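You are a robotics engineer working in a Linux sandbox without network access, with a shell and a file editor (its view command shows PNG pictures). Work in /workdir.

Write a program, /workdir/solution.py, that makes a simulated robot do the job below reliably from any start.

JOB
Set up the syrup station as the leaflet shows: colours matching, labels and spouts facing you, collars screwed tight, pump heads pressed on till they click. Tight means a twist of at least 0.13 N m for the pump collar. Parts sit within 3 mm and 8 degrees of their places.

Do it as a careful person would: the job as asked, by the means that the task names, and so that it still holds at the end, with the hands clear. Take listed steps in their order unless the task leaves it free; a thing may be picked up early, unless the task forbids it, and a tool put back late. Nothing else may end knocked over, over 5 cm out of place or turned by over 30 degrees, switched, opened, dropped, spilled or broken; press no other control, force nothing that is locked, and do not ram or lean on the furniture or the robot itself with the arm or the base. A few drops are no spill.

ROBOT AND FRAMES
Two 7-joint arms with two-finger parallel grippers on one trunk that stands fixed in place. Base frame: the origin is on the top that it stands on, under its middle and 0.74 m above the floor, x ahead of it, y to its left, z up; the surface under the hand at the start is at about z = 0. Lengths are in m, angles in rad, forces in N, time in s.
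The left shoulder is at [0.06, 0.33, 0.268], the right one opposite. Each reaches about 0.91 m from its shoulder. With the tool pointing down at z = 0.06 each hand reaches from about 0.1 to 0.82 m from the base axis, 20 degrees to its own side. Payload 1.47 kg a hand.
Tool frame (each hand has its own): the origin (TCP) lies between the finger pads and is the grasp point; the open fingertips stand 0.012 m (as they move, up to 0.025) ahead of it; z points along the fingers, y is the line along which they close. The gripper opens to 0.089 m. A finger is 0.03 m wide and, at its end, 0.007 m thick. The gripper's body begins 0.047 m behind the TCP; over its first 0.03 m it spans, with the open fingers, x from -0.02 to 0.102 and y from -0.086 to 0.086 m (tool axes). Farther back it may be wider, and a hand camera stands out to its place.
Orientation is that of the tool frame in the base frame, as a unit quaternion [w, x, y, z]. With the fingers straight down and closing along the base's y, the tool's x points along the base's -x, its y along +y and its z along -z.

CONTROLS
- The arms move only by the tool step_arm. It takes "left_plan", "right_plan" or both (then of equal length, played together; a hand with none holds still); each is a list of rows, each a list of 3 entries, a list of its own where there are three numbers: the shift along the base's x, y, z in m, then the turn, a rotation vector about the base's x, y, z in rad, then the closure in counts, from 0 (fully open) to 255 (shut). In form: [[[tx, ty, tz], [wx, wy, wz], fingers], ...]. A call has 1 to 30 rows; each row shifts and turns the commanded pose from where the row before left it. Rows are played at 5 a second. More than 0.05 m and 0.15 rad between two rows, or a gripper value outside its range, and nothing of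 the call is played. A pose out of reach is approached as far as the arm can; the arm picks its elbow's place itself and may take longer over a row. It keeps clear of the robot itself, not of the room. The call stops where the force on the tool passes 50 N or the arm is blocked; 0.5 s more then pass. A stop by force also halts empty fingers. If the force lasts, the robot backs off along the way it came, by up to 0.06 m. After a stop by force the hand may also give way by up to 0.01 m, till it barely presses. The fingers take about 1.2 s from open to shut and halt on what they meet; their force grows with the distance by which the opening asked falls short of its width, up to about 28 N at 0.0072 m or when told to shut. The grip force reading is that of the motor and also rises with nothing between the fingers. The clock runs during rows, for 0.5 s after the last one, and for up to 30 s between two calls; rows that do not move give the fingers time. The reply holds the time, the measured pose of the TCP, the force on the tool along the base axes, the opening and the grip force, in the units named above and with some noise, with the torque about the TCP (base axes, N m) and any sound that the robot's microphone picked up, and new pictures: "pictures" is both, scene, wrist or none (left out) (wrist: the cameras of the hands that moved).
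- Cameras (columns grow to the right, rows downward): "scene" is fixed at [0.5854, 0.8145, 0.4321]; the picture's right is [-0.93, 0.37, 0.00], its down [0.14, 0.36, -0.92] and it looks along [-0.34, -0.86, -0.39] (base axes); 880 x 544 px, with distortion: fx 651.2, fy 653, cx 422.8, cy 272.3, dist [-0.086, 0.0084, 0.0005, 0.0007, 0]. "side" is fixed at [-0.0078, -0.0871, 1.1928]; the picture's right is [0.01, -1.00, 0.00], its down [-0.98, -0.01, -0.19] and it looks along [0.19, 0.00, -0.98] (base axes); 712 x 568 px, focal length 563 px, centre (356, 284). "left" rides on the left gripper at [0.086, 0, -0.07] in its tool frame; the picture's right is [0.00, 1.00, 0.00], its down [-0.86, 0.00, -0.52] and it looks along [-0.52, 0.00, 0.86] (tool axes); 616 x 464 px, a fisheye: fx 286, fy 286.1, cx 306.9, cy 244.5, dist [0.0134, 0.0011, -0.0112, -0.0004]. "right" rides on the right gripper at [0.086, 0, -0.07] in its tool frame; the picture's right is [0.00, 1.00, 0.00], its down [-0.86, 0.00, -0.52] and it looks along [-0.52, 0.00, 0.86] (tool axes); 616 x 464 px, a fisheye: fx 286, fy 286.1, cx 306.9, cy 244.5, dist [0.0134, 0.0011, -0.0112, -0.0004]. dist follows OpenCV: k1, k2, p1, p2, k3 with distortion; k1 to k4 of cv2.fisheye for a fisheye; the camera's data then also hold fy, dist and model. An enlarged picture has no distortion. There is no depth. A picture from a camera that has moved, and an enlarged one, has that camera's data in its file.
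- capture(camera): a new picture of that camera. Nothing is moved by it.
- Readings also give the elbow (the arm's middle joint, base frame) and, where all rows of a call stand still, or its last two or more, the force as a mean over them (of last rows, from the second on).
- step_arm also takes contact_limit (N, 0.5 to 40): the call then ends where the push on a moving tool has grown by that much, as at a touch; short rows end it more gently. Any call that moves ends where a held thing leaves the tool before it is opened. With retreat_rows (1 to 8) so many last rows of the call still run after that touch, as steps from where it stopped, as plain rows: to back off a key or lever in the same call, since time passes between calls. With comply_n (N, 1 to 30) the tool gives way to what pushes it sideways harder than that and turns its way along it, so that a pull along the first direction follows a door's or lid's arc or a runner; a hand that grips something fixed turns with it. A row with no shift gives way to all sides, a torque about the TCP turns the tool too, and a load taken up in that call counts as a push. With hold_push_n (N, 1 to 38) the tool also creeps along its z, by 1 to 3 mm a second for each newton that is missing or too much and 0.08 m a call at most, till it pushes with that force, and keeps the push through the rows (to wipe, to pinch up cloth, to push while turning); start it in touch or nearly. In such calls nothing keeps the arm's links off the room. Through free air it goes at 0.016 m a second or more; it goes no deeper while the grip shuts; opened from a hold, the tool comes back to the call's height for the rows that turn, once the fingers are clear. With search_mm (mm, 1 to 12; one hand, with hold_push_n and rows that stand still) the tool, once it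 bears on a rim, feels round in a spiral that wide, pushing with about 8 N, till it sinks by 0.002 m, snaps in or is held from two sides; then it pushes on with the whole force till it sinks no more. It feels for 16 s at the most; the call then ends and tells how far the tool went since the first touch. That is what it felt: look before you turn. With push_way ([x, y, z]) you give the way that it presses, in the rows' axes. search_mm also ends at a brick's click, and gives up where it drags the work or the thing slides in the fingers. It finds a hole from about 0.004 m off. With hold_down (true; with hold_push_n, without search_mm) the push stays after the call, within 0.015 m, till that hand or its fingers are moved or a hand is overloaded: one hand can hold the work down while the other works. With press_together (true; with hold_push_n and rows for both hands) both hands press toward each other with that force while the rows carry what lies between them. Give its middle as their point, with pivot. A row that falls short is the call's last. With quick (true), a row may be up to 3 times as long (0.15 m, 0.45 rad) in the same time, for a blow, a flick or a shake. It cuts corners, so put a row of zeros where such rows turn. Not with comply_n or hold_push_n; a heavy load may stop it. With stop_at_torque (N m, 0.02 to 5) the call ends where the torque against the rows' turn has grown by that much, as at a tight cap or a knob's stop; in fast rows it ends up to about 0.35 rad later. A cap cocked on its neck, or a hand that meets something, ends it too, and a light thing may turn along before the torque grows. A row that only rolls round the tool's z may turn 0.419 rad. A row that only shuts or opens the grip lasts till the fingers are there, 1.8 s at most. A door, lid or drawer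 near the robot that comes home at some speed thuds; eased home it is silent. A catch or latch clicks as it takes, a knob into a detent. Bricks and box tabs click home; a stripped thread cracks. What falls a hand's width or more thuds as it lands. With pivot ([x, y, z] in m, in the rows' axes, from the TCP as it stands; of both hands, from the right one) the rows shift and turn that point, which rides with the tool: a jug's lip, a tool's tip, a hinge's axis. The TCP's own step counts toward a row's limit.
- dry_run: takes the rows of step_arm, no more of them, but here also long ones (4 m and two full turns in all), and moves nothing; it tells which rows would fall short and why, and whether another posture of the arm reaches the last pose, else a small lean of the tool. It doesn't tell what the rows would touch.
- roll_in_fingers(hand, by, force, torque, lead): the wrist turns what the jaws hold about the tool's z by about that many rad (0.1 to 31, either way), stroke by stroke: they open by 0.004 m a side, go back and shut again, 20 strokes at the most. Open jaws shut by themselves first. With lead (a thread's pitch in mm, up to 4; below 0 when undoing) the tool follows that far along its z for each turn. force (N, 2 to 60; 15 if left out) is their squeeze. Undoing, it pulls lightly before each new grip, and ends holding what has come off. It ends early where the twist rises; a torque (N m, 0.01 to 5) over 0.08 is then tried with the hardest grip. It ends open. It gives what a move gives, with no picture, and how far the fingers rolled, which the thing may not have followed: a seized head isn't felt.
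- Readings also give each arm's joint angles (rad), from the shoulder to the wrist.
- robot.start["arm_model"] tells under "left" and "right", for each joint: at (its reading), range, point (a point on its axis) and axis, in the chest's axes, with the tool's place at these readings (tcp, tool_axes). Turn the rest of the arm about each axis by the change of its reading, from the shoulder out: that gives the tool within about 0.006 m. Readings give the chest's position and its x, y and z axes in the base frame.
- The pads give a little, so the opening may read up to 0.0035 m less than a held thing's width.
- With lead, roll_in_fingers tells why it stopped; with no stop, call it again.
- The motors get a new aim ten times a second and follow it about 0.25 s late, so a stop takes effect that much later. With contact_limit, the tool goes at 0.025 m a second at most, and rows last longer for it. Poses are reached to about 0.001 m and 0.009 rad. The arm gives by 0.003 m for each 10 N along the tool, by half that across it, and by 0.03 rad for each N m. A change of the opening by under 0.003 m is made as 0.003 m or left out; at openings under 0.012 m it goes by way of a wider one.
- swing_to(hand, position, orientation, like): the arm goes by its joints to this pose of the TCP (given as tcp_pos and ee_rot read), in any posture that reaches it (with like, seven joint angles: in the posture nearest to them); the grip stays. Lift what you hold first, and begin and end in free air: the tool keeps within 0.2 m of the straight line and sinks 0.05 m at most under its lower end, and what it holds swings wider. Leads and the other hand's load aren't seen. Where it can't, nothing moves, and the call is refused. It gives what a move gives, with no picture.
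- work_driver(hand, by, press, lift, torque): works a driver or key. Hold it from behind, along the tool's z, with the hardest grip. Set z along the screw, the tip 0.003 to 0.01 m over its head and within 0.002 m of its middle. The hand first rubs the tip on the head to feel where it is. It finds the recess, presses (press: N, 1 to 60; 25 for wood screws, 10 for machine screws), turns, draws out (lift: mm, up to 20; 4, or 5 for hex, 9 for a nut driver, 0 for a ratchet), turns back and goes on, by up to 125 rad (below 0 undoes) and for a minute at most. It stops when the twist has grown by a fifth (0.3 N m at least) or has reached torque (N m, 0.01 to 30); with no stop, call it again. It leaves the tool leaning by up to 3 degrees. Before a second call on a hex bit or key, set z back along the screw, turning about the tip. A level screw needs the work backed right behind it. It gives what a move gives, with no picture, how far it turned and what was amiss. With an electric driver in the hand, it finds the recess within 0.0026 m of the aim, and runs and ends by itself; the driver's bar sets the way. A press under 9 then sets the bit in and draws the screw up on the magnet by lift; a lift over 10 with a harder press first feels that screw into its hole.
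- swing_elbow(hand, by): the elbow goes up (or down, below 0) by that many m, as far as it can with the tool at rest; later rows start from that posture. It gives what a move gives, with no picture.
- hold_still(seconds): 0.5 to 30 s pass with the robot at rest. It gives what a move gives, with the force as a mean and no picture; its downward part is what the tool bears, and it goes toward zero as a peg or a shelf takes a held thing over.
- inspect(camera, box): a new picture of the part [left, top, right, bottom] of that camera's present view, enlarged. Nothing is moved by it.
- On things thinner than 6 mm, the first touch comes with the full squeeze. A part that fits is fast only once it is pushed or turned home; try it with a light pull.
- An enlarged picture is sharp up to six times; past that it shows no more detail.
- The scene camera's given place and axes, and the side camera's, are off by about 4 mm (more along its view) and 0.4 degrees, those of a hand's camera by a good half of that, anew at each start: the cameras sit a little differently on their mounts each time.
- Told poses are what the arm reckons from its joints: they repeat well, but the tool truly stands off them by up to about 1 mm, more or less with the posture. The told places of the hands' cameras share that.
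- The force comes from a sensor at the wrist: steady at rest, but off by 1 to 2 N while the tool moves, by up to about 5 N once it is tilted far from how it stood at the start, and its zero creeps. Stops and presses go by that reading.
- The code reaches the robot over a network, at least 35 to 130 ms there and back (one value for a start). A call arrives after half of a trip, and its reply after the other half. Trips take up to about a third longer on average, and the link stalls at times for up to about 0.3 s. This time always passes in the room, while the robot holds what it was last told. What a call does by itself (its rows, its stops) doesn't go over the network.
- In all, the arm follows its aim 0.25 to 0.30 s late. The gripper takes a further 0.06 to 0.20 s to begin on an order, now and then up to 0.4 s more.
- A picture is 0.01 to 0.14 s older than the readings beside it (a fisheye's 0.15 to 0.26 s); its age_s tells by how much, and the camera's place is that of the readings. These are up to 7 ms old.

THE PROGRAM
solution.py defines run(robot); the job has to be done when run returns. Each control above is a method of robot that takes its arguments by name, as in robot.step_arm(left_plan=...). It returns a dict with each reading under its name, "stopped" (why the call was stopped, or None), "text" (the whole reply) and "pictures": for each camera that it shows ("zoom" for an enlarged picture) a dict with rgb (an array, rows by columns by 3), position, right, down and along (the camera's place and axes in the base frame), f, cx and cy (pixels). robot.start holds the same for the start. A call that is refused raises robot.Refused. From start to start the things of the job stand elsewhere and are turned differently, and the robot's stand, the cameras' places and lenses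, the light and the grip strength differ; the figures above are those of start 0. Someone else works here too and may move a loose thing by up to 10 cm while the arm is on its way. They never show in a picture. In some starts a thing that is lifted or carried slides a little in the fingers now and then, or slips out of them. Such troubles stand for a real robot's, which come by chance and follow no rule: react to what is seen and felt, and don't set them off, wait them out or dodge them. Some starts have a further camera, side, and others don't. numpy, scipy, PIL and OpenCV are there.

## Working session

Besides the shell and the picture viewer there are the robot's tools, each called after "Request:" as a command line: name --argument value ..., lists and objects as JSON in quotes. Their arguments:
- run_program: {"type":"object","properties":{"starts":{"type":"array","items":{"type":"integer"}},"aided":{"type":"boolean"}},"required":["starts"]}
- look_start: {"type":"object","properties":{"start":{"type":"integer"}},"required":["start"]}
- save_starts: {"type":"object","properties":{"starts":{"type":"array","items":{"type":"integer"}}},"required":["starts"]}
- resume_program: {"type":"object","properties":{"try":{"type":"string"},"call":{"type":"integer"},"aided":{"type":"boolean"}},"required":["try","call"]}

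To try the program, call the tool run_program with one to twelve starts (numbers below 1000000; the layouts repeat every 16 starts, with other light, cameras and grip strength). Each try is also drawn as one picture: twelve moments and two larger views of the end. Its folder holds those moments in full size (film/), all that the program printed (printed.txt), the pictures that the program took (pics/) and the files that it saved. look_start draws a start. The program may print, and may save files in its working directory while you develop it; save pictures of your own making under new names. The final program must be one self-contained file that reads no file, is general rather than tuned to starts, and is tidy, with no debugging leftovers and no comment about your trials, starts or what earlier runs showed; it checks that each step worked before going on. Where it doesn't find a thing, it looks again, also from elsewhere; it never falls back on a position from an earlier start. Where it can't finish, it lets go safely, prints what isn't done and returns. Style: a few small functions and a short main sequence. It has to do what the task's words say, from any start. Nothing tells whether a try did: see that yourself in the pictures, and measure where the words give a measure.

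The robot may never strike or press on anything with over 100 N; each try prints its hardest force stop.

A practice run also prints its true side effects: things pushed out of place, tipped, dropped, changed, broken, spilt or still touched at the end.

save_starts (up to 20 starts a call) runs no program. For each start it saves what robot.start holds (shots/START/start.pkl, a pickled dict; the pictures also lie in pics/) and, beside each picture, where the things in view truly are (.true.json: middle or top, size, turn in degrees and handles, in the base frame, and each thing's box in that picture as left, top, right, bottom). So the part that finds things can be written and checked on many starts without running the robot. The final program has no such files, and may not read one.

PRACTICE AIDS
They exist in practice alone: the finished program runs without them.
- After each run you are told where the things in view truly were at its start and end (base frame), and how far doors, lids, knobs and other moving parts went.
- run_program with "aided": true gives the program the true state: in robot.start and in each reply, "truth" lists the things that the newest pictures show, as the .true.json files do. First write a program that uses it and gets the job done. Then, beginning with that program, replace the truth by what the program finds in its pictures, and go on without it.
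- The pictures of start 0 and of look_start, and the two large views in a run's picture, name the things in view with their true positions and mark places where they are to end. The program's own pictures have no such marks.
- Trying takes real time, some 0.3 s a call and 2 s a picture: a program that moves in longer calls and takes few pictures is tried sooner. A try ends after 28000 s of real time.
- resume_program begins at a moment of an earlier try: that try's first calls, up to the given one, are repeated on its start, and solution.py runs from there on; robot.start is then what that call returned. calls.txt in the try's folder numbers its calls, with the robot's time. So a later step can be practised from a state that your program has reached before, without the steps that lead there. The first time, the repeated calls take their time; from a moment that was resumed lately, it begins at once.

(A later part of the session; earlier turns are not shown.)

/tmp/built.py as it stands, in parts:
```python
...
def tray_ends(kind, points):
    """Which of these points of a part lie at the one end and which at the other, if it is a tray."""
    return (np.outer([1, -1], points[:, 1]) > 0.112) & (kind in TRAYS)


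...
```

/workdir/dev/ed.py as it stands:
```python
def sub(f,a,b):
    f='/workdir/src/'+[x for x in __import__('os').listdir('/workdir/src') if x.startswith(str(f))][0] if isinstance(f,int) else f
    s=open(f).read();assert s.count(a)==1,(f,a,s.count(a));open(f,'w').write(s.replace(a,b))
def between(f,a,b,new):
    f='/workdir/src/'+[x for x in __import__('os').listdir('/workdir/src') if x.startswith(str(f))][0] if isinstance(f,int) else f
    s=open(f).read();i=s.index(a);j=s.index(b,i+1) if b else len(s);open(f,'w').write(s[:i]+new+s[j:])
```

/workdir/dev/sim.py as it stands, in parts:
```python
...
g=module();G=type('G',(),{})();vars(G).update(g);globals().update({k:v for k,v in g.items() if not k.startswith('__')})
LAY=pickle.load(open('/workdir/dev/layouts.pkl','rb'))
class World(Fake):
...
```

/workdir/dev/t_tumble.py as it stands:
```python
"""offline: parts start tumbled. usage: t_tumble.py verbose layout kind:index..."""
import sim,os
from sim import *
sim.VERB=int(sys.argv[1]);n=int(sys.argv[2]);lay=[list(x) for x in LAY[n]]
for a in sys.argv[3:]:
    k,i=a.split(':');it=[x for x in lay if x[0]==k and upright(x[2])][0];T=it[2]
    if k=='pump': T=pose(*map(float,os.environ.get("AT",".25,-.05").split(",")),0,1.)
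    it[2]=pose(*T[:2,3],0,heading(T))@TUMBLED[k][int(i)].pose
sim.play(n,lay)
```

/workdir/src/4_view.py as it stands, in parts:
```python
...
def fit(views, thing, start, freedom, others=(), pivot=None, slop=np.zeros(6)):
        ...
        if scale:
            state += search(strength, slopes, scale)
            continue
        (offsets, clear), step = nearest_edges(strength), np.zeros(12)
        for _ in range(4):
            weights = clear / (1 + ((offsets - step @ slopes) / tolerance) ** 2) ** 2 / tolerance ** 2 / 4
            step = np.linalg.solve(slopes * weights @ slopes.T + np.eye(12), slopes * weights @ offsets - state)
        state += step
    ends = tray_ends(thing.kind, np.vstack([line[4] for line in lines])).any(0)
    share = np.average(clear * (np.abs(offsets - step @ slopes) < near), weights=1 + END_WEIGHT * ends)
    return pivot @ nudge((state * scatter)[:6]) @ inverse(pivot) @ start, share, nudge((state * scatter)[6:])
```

```bash
. /workdir/dev/env; cd /workdir; grep "locate . grate.*!!" runs/029_*/log.txt runs/032_*/log.txt | cut -c6-170; sed -i 's/1 + END_WEIGHT \* ends/1 + 3 * ends/; /^END_WEIGHT/,+2d' src/4_view.py; python - <<'E'
import sys;sys.path.insert(0,'/workdir/dev')
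from ed import *
sub(4,"    ends = tray_ends(thing.kind, np.vstack([line[4] for line in lines])).any(0)\n","    ends = tray_ends(thing.kind, np.vstack([line[4] for line in lines])).any(0)  # these tell where it lies lengthwise\n")
E
head -8 src/4_view.py; (time python dev/t_tumble.py 1 9 head:1 head:3 collar:1 2>&1 | grep -v "pan\|grate\|bottle\|pump" | cut -c1-100 | tail -32)
```

```text
029_start11/log.txt:[153 237s]   reach locate l grate NO 0.16 at [254.1  67.2   0. ] moved [-5.1  0.3  0. ] err [ 38.1 -25.8   0. ] 0.2deg  !!
032_start41/log.txt:[145 222s]   reach locate l grate NO 0.00 at [424.1 583.9   0. ] moved [0. 0. 0.] err [-94.9  -3.1   0. ] -0.7deg  !!
032_start47/log.txt:[50 67s]   look_for locate l grate ok 0.92 at [276.5 490.6   0. ] moved [-0.8 14.1  0. ] err [-1.5 13.6  0. ] 0.5deg  !!
# ---------------------------------------------------------------- pictures

def camera_pose(picture):
    T = np.eye(4)
    T[:3] = np.array([picture[key] for key in ("right", "down", "along", "position")]).T
    return T


9 cpu 109 calls 1648 sim 2124
   Looking again for: red head, green head, collar
   collar: l c0.9 p14 sw0.0 sh0 [0.16 0.08]
   collar: l c0.0 p14 sw0.0 sh0 [0.35 0.34]
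   collar: l c0.8 p0 sw0.0 sh0 [0.35 0.34]
   collar: r c0.9 p14 sw0.0 sh0 [0.08 0.09]
   collar: r c0.1 p14 sw0.0 sh0 [0.34 0.25]
   collar: l c0.2 p0 sw0.0 sh0 [0.35 0.25]
   collar: r c0.3 p0 sw0.0 sh0 [0.08 0.16]
   collar: l c0.0 p0 sw0.0 sh0 [0.35 0.16]
   collar: r c0.0 p0 sw0.0 sh0 [0.35 0.16]
   red head: r c0.1 p0 sw0.0 sh0 [0.24 0.03]
   red head: l c0.1 p0 sw0.0 sh0 [0.24 0.03]
   red head: r c0.4 p0 sw0.0 sh0 [0.24 0.05]
   red head: l c0.4 p0 sw0.0 sh0 [0.24 0.03]
   red head: r c1.0 p0 sw0.0 sh0 [0.24 0.05]
   red head: l c1.3 p0 sw0.0 sh0 [0.24 0.03]
   red head: r c1.7 p0 sw0.0 sh0 [0.24 0.05]
   red head: l c2.0 p0 sw0.0 sh0 [0.24 0.03]
   red head: r c2.7 p0 sw0.0 sh0 [0.24 0.03]
   red head: l c2.8 p0 sw0.0 sh0 [0.24 0.05]
   red head: r c3.0 p0 sw0.0 sh0 [0.24 0.05]
   red head: l c3.1 p0 sw0.0 sh0 [0.24 0.05]
   red head: l c4.2 p0 sw0.0 sh0 [0.24 0.05]
   red head: r c4.5 p0 sw0.0 sh0 [0.24 0.03]
   red head: l c5.5 p40 sw-0.5 sh11 [0.23 0.05]
   Looking again for: red head
   Looking again for: red head
   Looking again for: red head
   Looking again for: red head
   Stopped: not found: red head
   Not done: red head, green head, yellow head
real	1m49.199s
user	1m49.094s
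sys	0m0.067s
```

```bash
. /workdir/dev/env; cd /workdir; wc -l src/*.py; ls; ls dev
```

```text
  150 src/1_geometry.py
  176 src/2_arm.py
  143 src/3_things.py
  200 src/4_view.py
  188 src/5_scene.py
  290 src/6_finding.py
  190 src/7_plan.py
  303 src/8_handling.py
   82 src/9_main.py
 1722 total
bak
dev
pics
runs
shots
solution.py
src
start0
bench.py
build.sh
common.py
data.py
drop.py
ed.py
env
fake.py
fitrack.py
harness.py
layouts.pkl
lg
lib0.py
lib1.py
logs.py
m0.png
m1.png
m2.png
m3.png
mk_layouts.py
model14.py
plan.py
resume.py
shares.py
sim.py
t.png
t_big.py
t_big2.py
t_fit.py
t_label.py
t_leaf.py
t_load.py
t_plan.py
t_probe.py
t_scan.py
t_shape.py
t_sheet.py
t_spots.py
t_survey.py
t_swing.py
t_trays.py
t_tumble.py
viz.py
```

```bash
. /workdir/dev/env; cd /workdir; cp -r src bak/src_034pre; cat src/1_geometry.py src/2_arm.py src/3_things.py
```

```text
"""Sets up the syrup station: pan, grate, bottles, pumps, collars and heads, in the leaflet's order.

Poses are 4 x 4 matrices in the base frame. A part's own frame has its origin under its middle and,
once it is in its place, the rack's axes: x to the back, y to the left, z up.
"""
from collections import namedtuple
from contextlib import suppress
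from functools import cache, cached_property
from itertools import islice, pairwise, product

import cv2
import numpy as np
from scipy.ndimage import gaussian_filter, maximum_filter
from scipy.sparse.csgraph import dijkstra
from scipy.spatial import ConvexHull
from scipy.spatial.transform import Rotation


class Failed(Exception):
    """A step did not work, but may be tried again."""


class Stuck(Exception):
    """The job can't be finished."""


# ---------------------------------------------------------------- geometry

FAR = 0.045  # a gap that needs no closer look


def pose(x=0.0, y=0.0, z=0.0, yaw=0.0, pitch=0.0, roll=0.0):
    T = np.eye(4)
    if yaw or pitch or roll:
        T[:3, :3] = Rotation.from_euler("ZYX", [yaw, pitch, roll]).as_matrix()
    T[:3, 3] = x, y, z
    return T


def nudge(step):
    """The pose that shifts by step[:3] and turns by the rotation vector step[3:]."""
    T = np.eye(4)
    T[:3, :3] = Rotation.from_rotvec(step[3:]).as_matrix()
    T[:3, 3] = step[:3]
    return T


def downward(x, y, z, yaw, pitch=0.0):
    """A tool pose with the fingers down and the camera looking along yaw; pitch tips the fingers that way."""
    return pose(x, y, z, yaw, np.pi - pitch)


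def raised(T, height):
    return pose(z=height) @ T


def heading(T):
    return np.arctan2(T[1, 0], T[0, 0])


def apply(T, points):
    return points @ np.swapaxes(T[..., :3, :3], -1, -2) + T[..., None, :3, 3]


inverse = np.linalg.inv
norm = np.linalg.norm


def misfit(A, B, distance, angle):
    """Whether two poses lie further apart than this."""
    return norm(A[:3, 3] - B[:3, 3]) > distance or Rotation.from_matrix(A[:3, :3].T @ B[:3, :3]).magnitude() > angle


class Solid:
    """A box between two corners (mm) with its upright edges rounded off. Its profile gives heights and insets there."""

    def __init__(self, low, high, radius=0, at=np.eye(4), profile=None):
        self.low, self.high, self.radius, self.at = np.array(low, float), np.array(high, float), radius, at
        self.profile = profile or [(low[2], 0), (high[2], 0)]
        self.half = (self.high - self.low) / 2000
        self.frame = at @ pose(*(self.low + self.high) / 2000)
        self.bounds = self.frame[:3, 3] + np.outer([-1, 1], np.abs(self.frame[:3, :3]) @ self.half)

    def moved(self, T):
        return Solid(self.low, self.high, self.radius, T @ self.at, self.profile)

    def grown(self, margin):
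        return Solid(self.low - margin, self.high + margin, self.radius, self.at)

    def local(self, points):
        return (points - self.frame[:3, 3]) @ self.frame[:3, :3]

    def distance(self, points):
        radius = self.radius / 1000
        x, y, z = np.moveaxis(np.abs(self.local(points)) - self.half + [radius, radius, 0], -1, 0)
        side = np.hypot(np.maximum(x, 0), np.maximum(y, 0)) + np.minimum(np.maximum(x, y), 0) - radius
        return np.hypot(np.maximum(side, 0), np.maximum(z, 0)) + np.minimum(np.maximum(side, z), 0)

    def hides(self, points, eye):
        """Which of the points lie in or behind it, seen from the eye."""
        start = self.local(eye)
        ray = self.local(points) - start + 1e-12
        a, b = (-self.half - start) / ray, (self.half - start) / ray
        enter, leave = np.minimum(a, b).max(-1), np.maximum(a, b).min(-1)
        return (enter < leave) & (enter < 1) & (leave > 0)

    def ring(self, height, inset=0):
        """Points round it at this height (mm), anticlockwise and this far in from its sides."""
        radius = max(self.radius - inset, 0.01) / 1000
        angles = np.pi / 2 * (np.arange(4)[:, None] + np.linspace(0.02, 0.98, 12 if self.radius else 1)).ravel()
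        ways = np.c_[np.cos(angles), np.sin(angles)]
        flat = np.sign(ways) * (self.half[:2] - inset / 1000 - radius) + radius * ways
        return apply(self.frame, np.c_[flat, np.full(len(flat), (height - self.low[2]) / 1000 - self.half[2])])

    def corners(self):
        return np.vstack([self.ring(*level) for level in self.profile])

    def skin(self, spacing=0.012):
        """Points spread over its surface."""
        axes = [np.linspace(-h, h, int(np.ceil(2 * h / spacing)) + 1) for h in self.half]
        grid = np.array(list(product(*axes)))
        grid = grid[np.isclose(np.abs(grid), self.half).any(1)]
        core = np.clip(grid[:, :2], self.radius / 1000 - self.half[:2], self.half[:2] - self.radius / 1000)
        bulge = grid[:, :2] - core
        grid[:, :2] = core + bulge * np.minimum(1, self.radius / 1000 / (norm(bulge, axis=1, keepdims=True) + 1e-12))
        return apply(self.frame, grid)


def block(x, y, bottom, top, radius=0, at=np.eye(4), profile=None):
    return Solid((-x, -y, bottom), (x, y, top), radius, at, profile)


def cylinder(radius, bottom, top, at=np.eye(4), bevel=0):
    return block(radius, radius, bottom, top, radius, at, [(bottom, 0), (top - bevel, 0), (top, bevel)])


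def gaps(clouds, solids, radii=0.0):
    """How far each cloud of points (or balls) keeps from each solid: a row for each cloud, FAR at most."""
    low, high = clouds.min(1) - np.max(radii) - FAR, clouds.max(1) + np.max(radii) + FAR
    bounds = np.array([solid.bounds for solid in solids])
    near = ((low[:, None] < bounds[:, 1]) & (high[:, None] > bounds[:, 0])).all(2)
    table = np.full(near.shape, FAR)
    for column in np.flatnonzero(near.any(0)):
        table[near[:, column], column] = (solids[column].distance(clouds[near[:, column]]) - radii).min(1)
    return np.minimum(table, FAR)


def gap(points, solids):
    """The distance from each point to the nearest solid."""
    return np.min([solid.distance(points) for solid in solids], 0)


# ---------------------------------------------------------------- arms

OPEN = 0.0888
SHOULDERS = {"left": np.array([0.06, 0.33]), "right": np.array([0.06, -0.33])}
MAST = [cylinder(48, 0, 90), Solid((-90, -28, 88), (78, 28, 115)), cylinder(20, 0, 900, pose(z=0.1, pitch=-0.25))]
COLUMNS = [cylinder(*size, pose(*at)) for at in SHOULDERS.values() for size in ((64, 0, 9), (50, 0, 170), (62, 170, 330))]
PLUGS = [Solid((-95, -30, 0), (-40, 30, 60), 10, pose(*at)) for at in SHOULDERS.values()]
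TRUNK = MAST + COLUMNS + PLUGS
# The robot keeps its hands this far from its columns.
BARRED = [solid.moved(pose(*at)) for at in SHOULDERS.values()
          for solid in (Solid((-92, -62, 0), (81, 62, 112), 62), cylinder(69, 112, 170), cylinder(76, 170, 330))]
# Balls that cover an arm: the joint that each lies by, two joint axes, how far it lies along these, and its radius (mm).
BALLS = np.array([(1, 1, 2, *ball) for ball in ((65, 0, 60), (70, 60, 55), (55, 120, 55), (0, 160, 60), (0, 230, 55))]
                 + [(3, 3, 4, *ball) for ball in ((0, 0, 80), (-65, 0, 55))]
                 + [(5, 3, 4, *ball) for ball in ((-65, -290, 55), (-45, -240, 55), (0, -230, 55), (0, -175, 50))]
                 + [(5, 5, 4, *ball) for ball in ((-35, -125, 45), (-75, -70, 40), (-70, 0, 48), (0, 0, 52))]
                 + [(6, 5, 6, *ball) for ball in ((0, -115, 52), (0, -60, 48), (0, -10, 44))])


def fingertip(width):
    """How far the fingertips stand ahead of the TCP at this opening."""
    return np.interp(width, [0, 0.028, 0.052, 0.07, OPEN], [0.025, 0.0245, 0.022, 0.018, 0.012])


def hand_solids(width):
    """The gripper in the tool frame: four finger pieces, then linkage, body and camera."""
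    w, tip = width * 500, fingertip(width) * 1000
    fingers = [Solid((-15, min(s * w, s * (w + thick)), tip - back), (15, max(s * w, s * (w + thick)), tip - front))
               for s in (-1, 1) for thick, back, front in ((7, 12.5, 0), (12.5, 52, 12.5))]
    links = [Solid((-12, min(s * w, s * (w + 28)), tip - 68), (12, max(s * w, s * (w + 28)), tip - 52)) for s in (-1, 1)]
    return fingers + links + [Solid((-8, -55 - 0.7 * w, tip - 100), (8, 55 + 0.7 * w, tip - 68)),
                              Solid((-29, -52, -150), (29, 52, -47), 15), Solid((-60, -20, -135), (-29, 20, -88)),
                              Solid((29, -6, -140), (72, 6, -100)), Solid((72, -17, -107), (110, 17, -58))]


@cache
def hand_skin(width):
    return np.vstack([solid.skin(0.006 if index < 4 else 0.015) for index, solid in enumerate(hand_solids(width))])


class Arm:
    """One arm: its kinematics and its moves."""

    def __init__(self, robot, side):
        self.robot, self.side = robot, side
        model = {key: np.array(value) for key, value in robot.start["arm_model"][side].items()}
        self.zero, self.limits, self.axes = model["at"], model["range"], model["axis"]
        self.points = model["point"] + robot.start["chest position"]
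        self.home = np.eye(4)
        self.home[:3] = np.c_[model["tool_axes"].T, model["tcp"] + robot.start["chest position"]]
        self.twists = np.zeros((7, 4, 4))
        self.twists[:, :3, :3] = np.cross(np.eye(3), self.axes[:, None])
        self.twists[:, :3, 3] = np.cross(self.points, self.axes)
        self.closure, self.way_out = 0, None
        self.load, self.rest, self.patience = None, None, 0  # what it holds, how that lay, and the setbacks it may have
        self.grasp = self.first_grasp = None  # the pose of the load in the tool frame: now, and when it was taken
        self.read(robot.start)
        self.aim = self.tool
        self.lens = robot.start["pictures"][side]
        self.mount = inverse(self.tool) @ camera_pose(self.lens)
        self.mount_error = np.eye(4)

    def forward(self, joints):
        """Tool poses, joint places and joint axes for rows of joint angles."""
        T, places, axes = np.tile(np.eye(4), (len(joints), 1, 1)), [], []
        for twist, point, axis, angle in zip(self.twists, self.points, self.axes, (joints - self.zero).T):
            places.append(T[:, :3, :3] @ point + T[:, :3, 3])
            axes.append(T[:, :3, :3] @ axis)
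            angle = angle[:, None, None]
            T = T @ (np.eye(4) + np.sin(angle) * twist + (1 - np.cos(angle)) * (twist @ twist))
        return T @ self.home, np.stack(places, 1), np.stack(axes, 1)

    def posture(self, tools, swivel):
        """Rough joint angles for these tool poses, with the elbow up and swung aside by the swivel."""
        joints = np.tile([0, 0, swivel, 1.9, 0, 1.2, 0], (len(tools), 1))
        x, y = (tools[:, :2, 3] - SHOULDERS[self.side]).T
        joints[:, 0] = np.arctan2(y, x) * np.sign(self.axes[0, 2]) - swivel
        turn = inverse(self.forward(joints)[0]) @ tools
        roll = np.arctan2(turn[:, 1, 0] - turn[:, 0, 1], turn[:, 0, 0] + turn[:, 1, 1])
        joints[:, 6] = roll * np.sign(self.axes[6] @ self.home[:3, 2])
        return joints

    def solve(self, tools, joints):
        """Joint angles for tool poses, near the given ones, and how far they keep from their ends (-1: out of reach)."""
        joints = joints.copy()
        for _ in range(20):
            T, places, axes = self.forward(joints)
            error = np.c_[tools[:, :3, 3] - T[:, :3, 3], 0.15 * np.cross(T[:, :3, :3], tools[:, :3, :3], axis=1).sum(2)]
            J = np.concatenate([np.cross(axes, T[:, None, :3, 3] - places), 0.3 * axes], 2)
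            J[:, 2] = 0
            step = (J @ np.linalg.solve(J.swapaxes(1, 2) @ J + 1e-4 * np.eye(6), error[..., None]))[..., 0]
            joints += step / np.maximum(1, np.abs(step).max(1, keepdims=True) / 0.4)
        joints[:, 6] = (joints[:, 6] + np.pi) % (2 * np.pi) - np.pi
        slack = np.minimum(joints - self.limits[:, 0], self.limits[:, 1] - joints)
        slack[:, 3] = np.minimum(slack[:, 3], joints[:, 3] - 0.55)  # the elbow is straight a little below this
        return joints, np.where(norm(error, axis=1) < 3e-4, slack.min(1), -1)

    def balls(self, joints):
        """The centres of the balls that cover the links, for rows of joint angles."""
        _, places, axes = self.forward(joints)
        joint, across, along = BALLS[:, :3].T
        shifts = BALLS[:, 3:4] * axes[:, across] + BALLS[:, 4:5] * axes[:, along]
        return places[:, joint] + np.sign(self.axes[0, 2]) * shifts / 1000

    def links(self, joints, margin=0):
        return [block(radius, radius, -radius, radius, radius, pose(*point))
                for point, radius in zip(self.balls(joints[None])[0], BALLS[:, 5] + margin)]

    def body(self, joints, margin=0):
        tool = self.forward(joints[None])[0][0]
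        return [solid.moved(tool).grown(margin / 2) for solid in hand_solids(self.width)] + self.links(joints, margin)

    def link_gaps(self, joints, obstacles):
        """How far the links keep from each obstacle, for rows of joint angles."""
        return gaps(self.balls(joints)[:, 4:], obstacles, BALLS[4:, 5] / 1000)

    def gaps(self, joints, skin, obstacles):
        """How far the links and these points on the tool keep from each obstacle, for rows of joint angles."""
        return np.minimum(gaps(apply(self.forward(joints)[0], skin), obstacles), self.link_gaps(joints, obstacles))

    def read(self, reply):
        self.tool = np.eye(4)
        self.tool[:3, :3] = Rotation.from_quat(np.roll(reply[f"{self.side}_ee_rot"], -1)).as_matrix()
        self.tool[:3, 3] = reply[f"{self.side}_tcp_pos"]
        self.joints = np.array(reply[f"{self.side}_joint angles"])
        self.width = reply[f"{self.side}_gripper_width"]
        self.force = np.array(reply[f"{self.side}_contact_force"])
        if self.load:
            self.load.pose = self.tool @ self.grasp
        return reply

    def rows_between(self, start, target, step):
        shift = target[:3, 3] - start[:3, 3]
        spin = Rotation.from_matrix(target[:3, :3] @ start[:3, :3].T).as_rotvec()
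        count = max(1, int(np.ceil(max(norm(shift), norm(spin) / 4) / step)))
        return [[(shift / count).tolist(), (spin / count).tolist(), self.closure]] * count

    def play(self, rows, **options):
        return self.read(self.robot.step_arm(**{f"{self.side}_plan": rows}, **options))

    def move(self, target, step=0.03, **options):
        """Goes straight to the pose, step metres a row. Tells whether it got there."""
        rows = self.rows_between(self.aim, target, step)
        for first in range(0, len(rows), 30):
            reply = self.play(rows[first:first + 30], **options)
            if reply["stopped"] or "out of reach" in reply["text"]:
                self.aim = self.tool
                return False
        self.aim = target
        return True

    def swing(self, joints):
        target = self.forward(joints[None])[0][0]
        reply = self.read(self.robot.swing_to(
            hand=self.side, position=target[:3, 3].tolist(), like=joints.tolist(),
            orientation=np.roll(Rotation.from_matrix(target[:3, :3]).as_quat(), 1).tolist()))
        self.aim = self.tool if reply["stopped"] else target
        if reply["stopped"]:
            raise Failed(f"the {self.side} arm was stopped on its way: {reply['stopped']}")

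    def jaws(self, width):
        self.closure = int(np.clip(round(255 * (1 - width / OPEN)), 0, 255))
        self.play([[[0, 0, 0], [0, 0, 0], self.closure]])

    def push(self, force, rows=1, **options):
        """Creeps down till the tool bears with this force."""
        reply = self.play([[[0, 0, 0], [0, 0, 0], self.closure]] * rows, hold_push_n=force, push_way=[0, 0, -1], **options)
        self.aim = self.tool
        return reply

    def settle(self):
        self.read(self.robot.hold_still(seconds=0.5))


# ---------------------------------------------------------------- the things of the job

COLOURS = ("red", "green", "yellow")
POCKETS = [pose(0.0353, y, 0.010) for y in (0.088, 0, -0.088)]
RECESS = pose(-0.044, 0, 0.010)
HOLDERS = [pose(0.0655, y, 0.100) for y in (0.075, 0, -0.075)]
SHAPES = {
    "rack": [block(78, 140, 0, 16), Solid((-8, -140, 0), (78, 140, 42))],
    "stand": [block(87.5, 110, 0, 10), Solid((47, -110, 10), (84, 110, 100))]
    + [cylinder(3, 10, 19, pose(-0.031, y)) for y in (-0.075, 0, 0.075)],
    "leaflet": [block(1, 210, 8, 306, at=pose(-0.101, pitch=0.524)),
                Solid((-50, -210, 0), (97, 210, 85)), Solid((2, -210, 0), (70, 210, 175))],
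    "pan": [block(26, 120, 0, 2)] + [block(1.4, 120, 0, 15.7, at=pose(x)) for x in (-0.0245, 0.0245)]
    + [block(26, 1.4, 0, 15.7, at=pose(y=y)) for y in (-0.1185, 0.1185)],
    "grate": [block(22, 116, 15, 20)] + [block(2, 116, 0, 20, at=pose(x)) for x in (-0.02, 0.02)],
    "bottle": [block(28, 28, 0, 103.5, 8, profile=[(0, 2), (2.5, 0), (86, 0), (92, 2), (103.5, 14.5)]), cylinder(13.3, 103.5, 122)],
    "pump": [cylinder(13.5, 0, 4), cylinder(9, 4, 18), cylinder(6.2, 18, 29), cylinder(4.5, 29, 39, bevel=1.3),
             cylinder(8.3, -39, 0), cylinder(3, -88, -39)],
    "collar": [cylinder(17.75, 0, 17, bevel=2.2)],
    "head": [cylinder(14, 14, 27, bevel=2), cylinder(7.5, 0, 14), cylinder(3.5, 12, 48, pose(z=0.0198, pitch=-np.pi / 2)),
             cylinder(3.5, 0, 12.5, pose(-0.048, 0, 0.0198, pitch=-2.39))],
}
OUTLINED = {"rack": 2, "stand": 2, "leaflet": 1, "pan": 0, "grate": 0, "bottle": 1, "pump": 6, "collar": 1, "head": 4}
HOLE = np.diag([1.0, -1, 1, 1])  # turns a rim inside out
UNDER = pose(roll=np.pi)  # puts a rim on the underside
RIMS = {
    "rack": [block(29.1, 29.1, 0, 32, at=pocket) for pocket in POCKETS] + [block(27, 121.6, 0, 6, at=RECESS), SHAPES["rack"][1]],
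    "pan": [block(25.8, 119.8, 0, 15.7, 3), block(25.8, 119.8, -1, 0, 3, UNDER)],
    "grate": [block(22, 116, 0, 20), block(22, 116, -1, 0, at=UNDER)]
    + [block(18, 4, 0, 20, at=pose(y=y) @ HOLE) for y in (-0.106, -0.092, 0.092, 0.106)],
    "bottle": [cylinder(13.5, 0, 122), cylinder(9.2, 0, 122)] * 2,  # the lip counts double: the glass has faint edges
    "pump": SHAPES["pump"][:4],
    "collar": [cylinder(9.7, 0, 17), cylinder(14.5, -1, 0, UNDER)],
    "head": [cylinder(12, 0, 27), cylinder(7.5, -1, 0, UNDER), cylinder(4.5, -1, 0, UNDER)],
}
ROUND, TRAYS = ("pump", "collar"), ("pan", "grate")
SYMMETRY = {"pan": 2, "grate": 2, "bottle": 4, "pump": 12, "collar": 12}
TONES = {"rack": "wood", "stand": "wood", "leaflet": "white", "pan": "cool", "grate": "cool", "pump": "white", "collar": "dark"}

# A hold: the part's width, the openings before and after, the fingertips' height on the part, the hand's turns,
# the places on it (ahead of and aside from its middle), and how far above its final place the part is let go.
Hold = namedtuple("Hold", "width opening release tips yaws places spare", defaults=(range(0, 360, 30), [(0, 0)], 0))
ALONG = (-0.018, -0.045, -0.075, 0.03, 0.07)  # behind a tray's middle, the camera has its near end in view
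HOLDS = {
    "pan": Hold(0.003, 0.024, 0.016, 0.0055, (90, 270), list(product(ALONG, (-0.0245, 0.0245))), 0.0055),
    "grate": Hold(0.044, 0.0525, 0.049, 0.009, (90, 270), list(product(ALONG, [0])), 0.0105),
    "bottle": Hold(0.056, 0.078, 0.064, 0.066, (0, 90, 180, 270)),
    "pump": Hold(0.018, 0.036, 0.028, 0.006),
    "collar": Hold(0.0355, 0.054, 0.045, 0.0035, range(0, 360, 15), spare=0.006),
    "head": Hold(0.028, 0.046, 0.038, 0.014, (0, 180, 15, 165, 195, 345, 30, 150, 210, 330), spare=0.0095),
}
# A way to rest: the part's pose over a point on the table, and the hold from above. Apart from the upright one,
# these holds leave room for the other hand to take the part over.
Rest = namedtuple("Rest", "pose hold")
OFF_MIDDLE = (90, 270), [(ahead, 0) for ahead in (-0.025, 0.025, -0.06, 0.06)]
TUMBLED = {
    "pan": [Rest(pose(z=0.0157) @ UNDER, Hold(0.052, 0.07, 0.066, 0.0035, *OFF_MIDDLE))],
    "grate": [Rest(pose(z=0.02) @ UNDER, Hold(0.044, 0.062, 0.058, 0.005, *OFF_MIDDLE))],
    "bottle": [Rest(pose(-0.046, 0, 0.028, pitch=np.pi / 2), Hold(0.056, 0.078, 0.07, 0.018, (0, 180)))],
    "pump": [Rest(pose(0.02, 0, 0.0135, pitch=1.45), Hold(0.0166, 0.036, 0.03, 0.0035, (0, 180)))],
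    "collar": [Rest(pose(z=0.017) @ UNDER, Hold(0.0355, 0.054, 0.05, 0.005)),
               Rest(pose(-0.0085, 0, 0.01775, pitch=np.pi / 2), Hold(0.0355, 0.054, 0.05, 0.008, (0, 180)))],
    "head": [Rest(pose(z=0.027) @ UNDER, Hold(0.015, 0.034, 0.03, 0.0175))]
    + [Rest(pose(0.034, 0.0198 * np.sin(side * roll), z, 0, pitch, side * roll), Hold(0.007, 0.028, 0.022, 0.003, (0, 180)))
       for z, pitch, roll in ((0.007, -0.145, 1.166), (0.014, -0.19, np.pi / 2)) for side in (1, -1)],
}
RESTS = {kind: [Rest(np.eye(4), HOLDS.get(kind)), *TUMBLED.get(kind, ())] for kind in SHAPES}
FACES = [0, np.pi / 2, np.pi, -np.pi / 2]


class Thing:
    """A thing of the job. A part belongs at the pose seat in the frame of its base."""

    def __init__(self, kind, base=None, seat=None, colour=None):
        self.kind, self.base, self.seat, self.colour = kind, base, seat, colour
        self.tone = colour or TONES[kind]
        self.pose, self.found, self.placed, self.done, self.setbacks = None, False, False, False, 0
        self.share = 0  # how much of its outline was found when it was last measured
        self.upset = False  # whether it may have fallen over
        self.faces = {}  # while a bottle's label is not known: for the turn of each face, the evidence that it bears it

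    def __str__(self):
        return f"{self.colour} {self.kind}" if self.colour else self.kind

    def solids(self):
        return [] if self.pose is None else [solid.moved(self.pose) for solid in SHAPES[self.kind]]

    def skin(self):
        return apply(self.pose, skin_of(self.kind))

    def goal(self):
        return self.base.pose @ self.seat

    def loose(self):
        """Its pose when it is in its place, but not yet made fast."""
        return raised(self.goal(), {"collar": 0.006, "head": 0.0045}.get(self.kind, 0))

    def bases(self):
        return [self.base, *self.base.bases()] if self.base else []

    def landmark(self):
        """The thing that is measured to tell where this one is: for a tray in its place, the rack."""
        return self.bases()[-1] if self.placed and self.kind in TRAYS else self

    def is_seat(self, T):
        """Whether the pose T lies at the part's place, however it is turned."""
        offset = T[:3, 3] - self.goal()[:3, 3] if self.base and self.base.found else np.ones(3)
        return norm(offset[:2]) < 0.012 and abs(offset[2]) < 0.012 and upright(T)

    def sits(self):
        """Whether the part is in its place and turned as it should be."""
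        askew = min(abs(heading(inverse(self.goal() @ turn) @ self.pose)) for turn in turns(self.kind))
        return self.placed and (askew < 0.1 or self.kind in ROUND)


def upright(T):
    return T[2, 2] > 0.7


def lying(T):
    return abs(T[2, 2]) < 0.5


def rest_of(kind, T):
    return max(RESTS[kind], key=lambda rest: rest.pose[2, :3] @ T[2, :3])


@cache
def skin_of(kind):
    return np.vstack([solid.skin() for solid in SHAPES[kind]])


def tray_ends(kind, points):
    """Which of these points of a part lie at the one end and which at the other, if it is a tray."""
    return (np.outer([1, -1], points[:, 1]) > 0.112) & (kind in TRAYS)


def turns(kind):
    """The turns about its upright axis that leave a part the same."""
    count = 1 if kind == "bottle" else SYMMETRY.get(kind, 1)
    return [pose(yaw=yaw) for yaw in np.arange(count) * 2 * np.pi / count]
```

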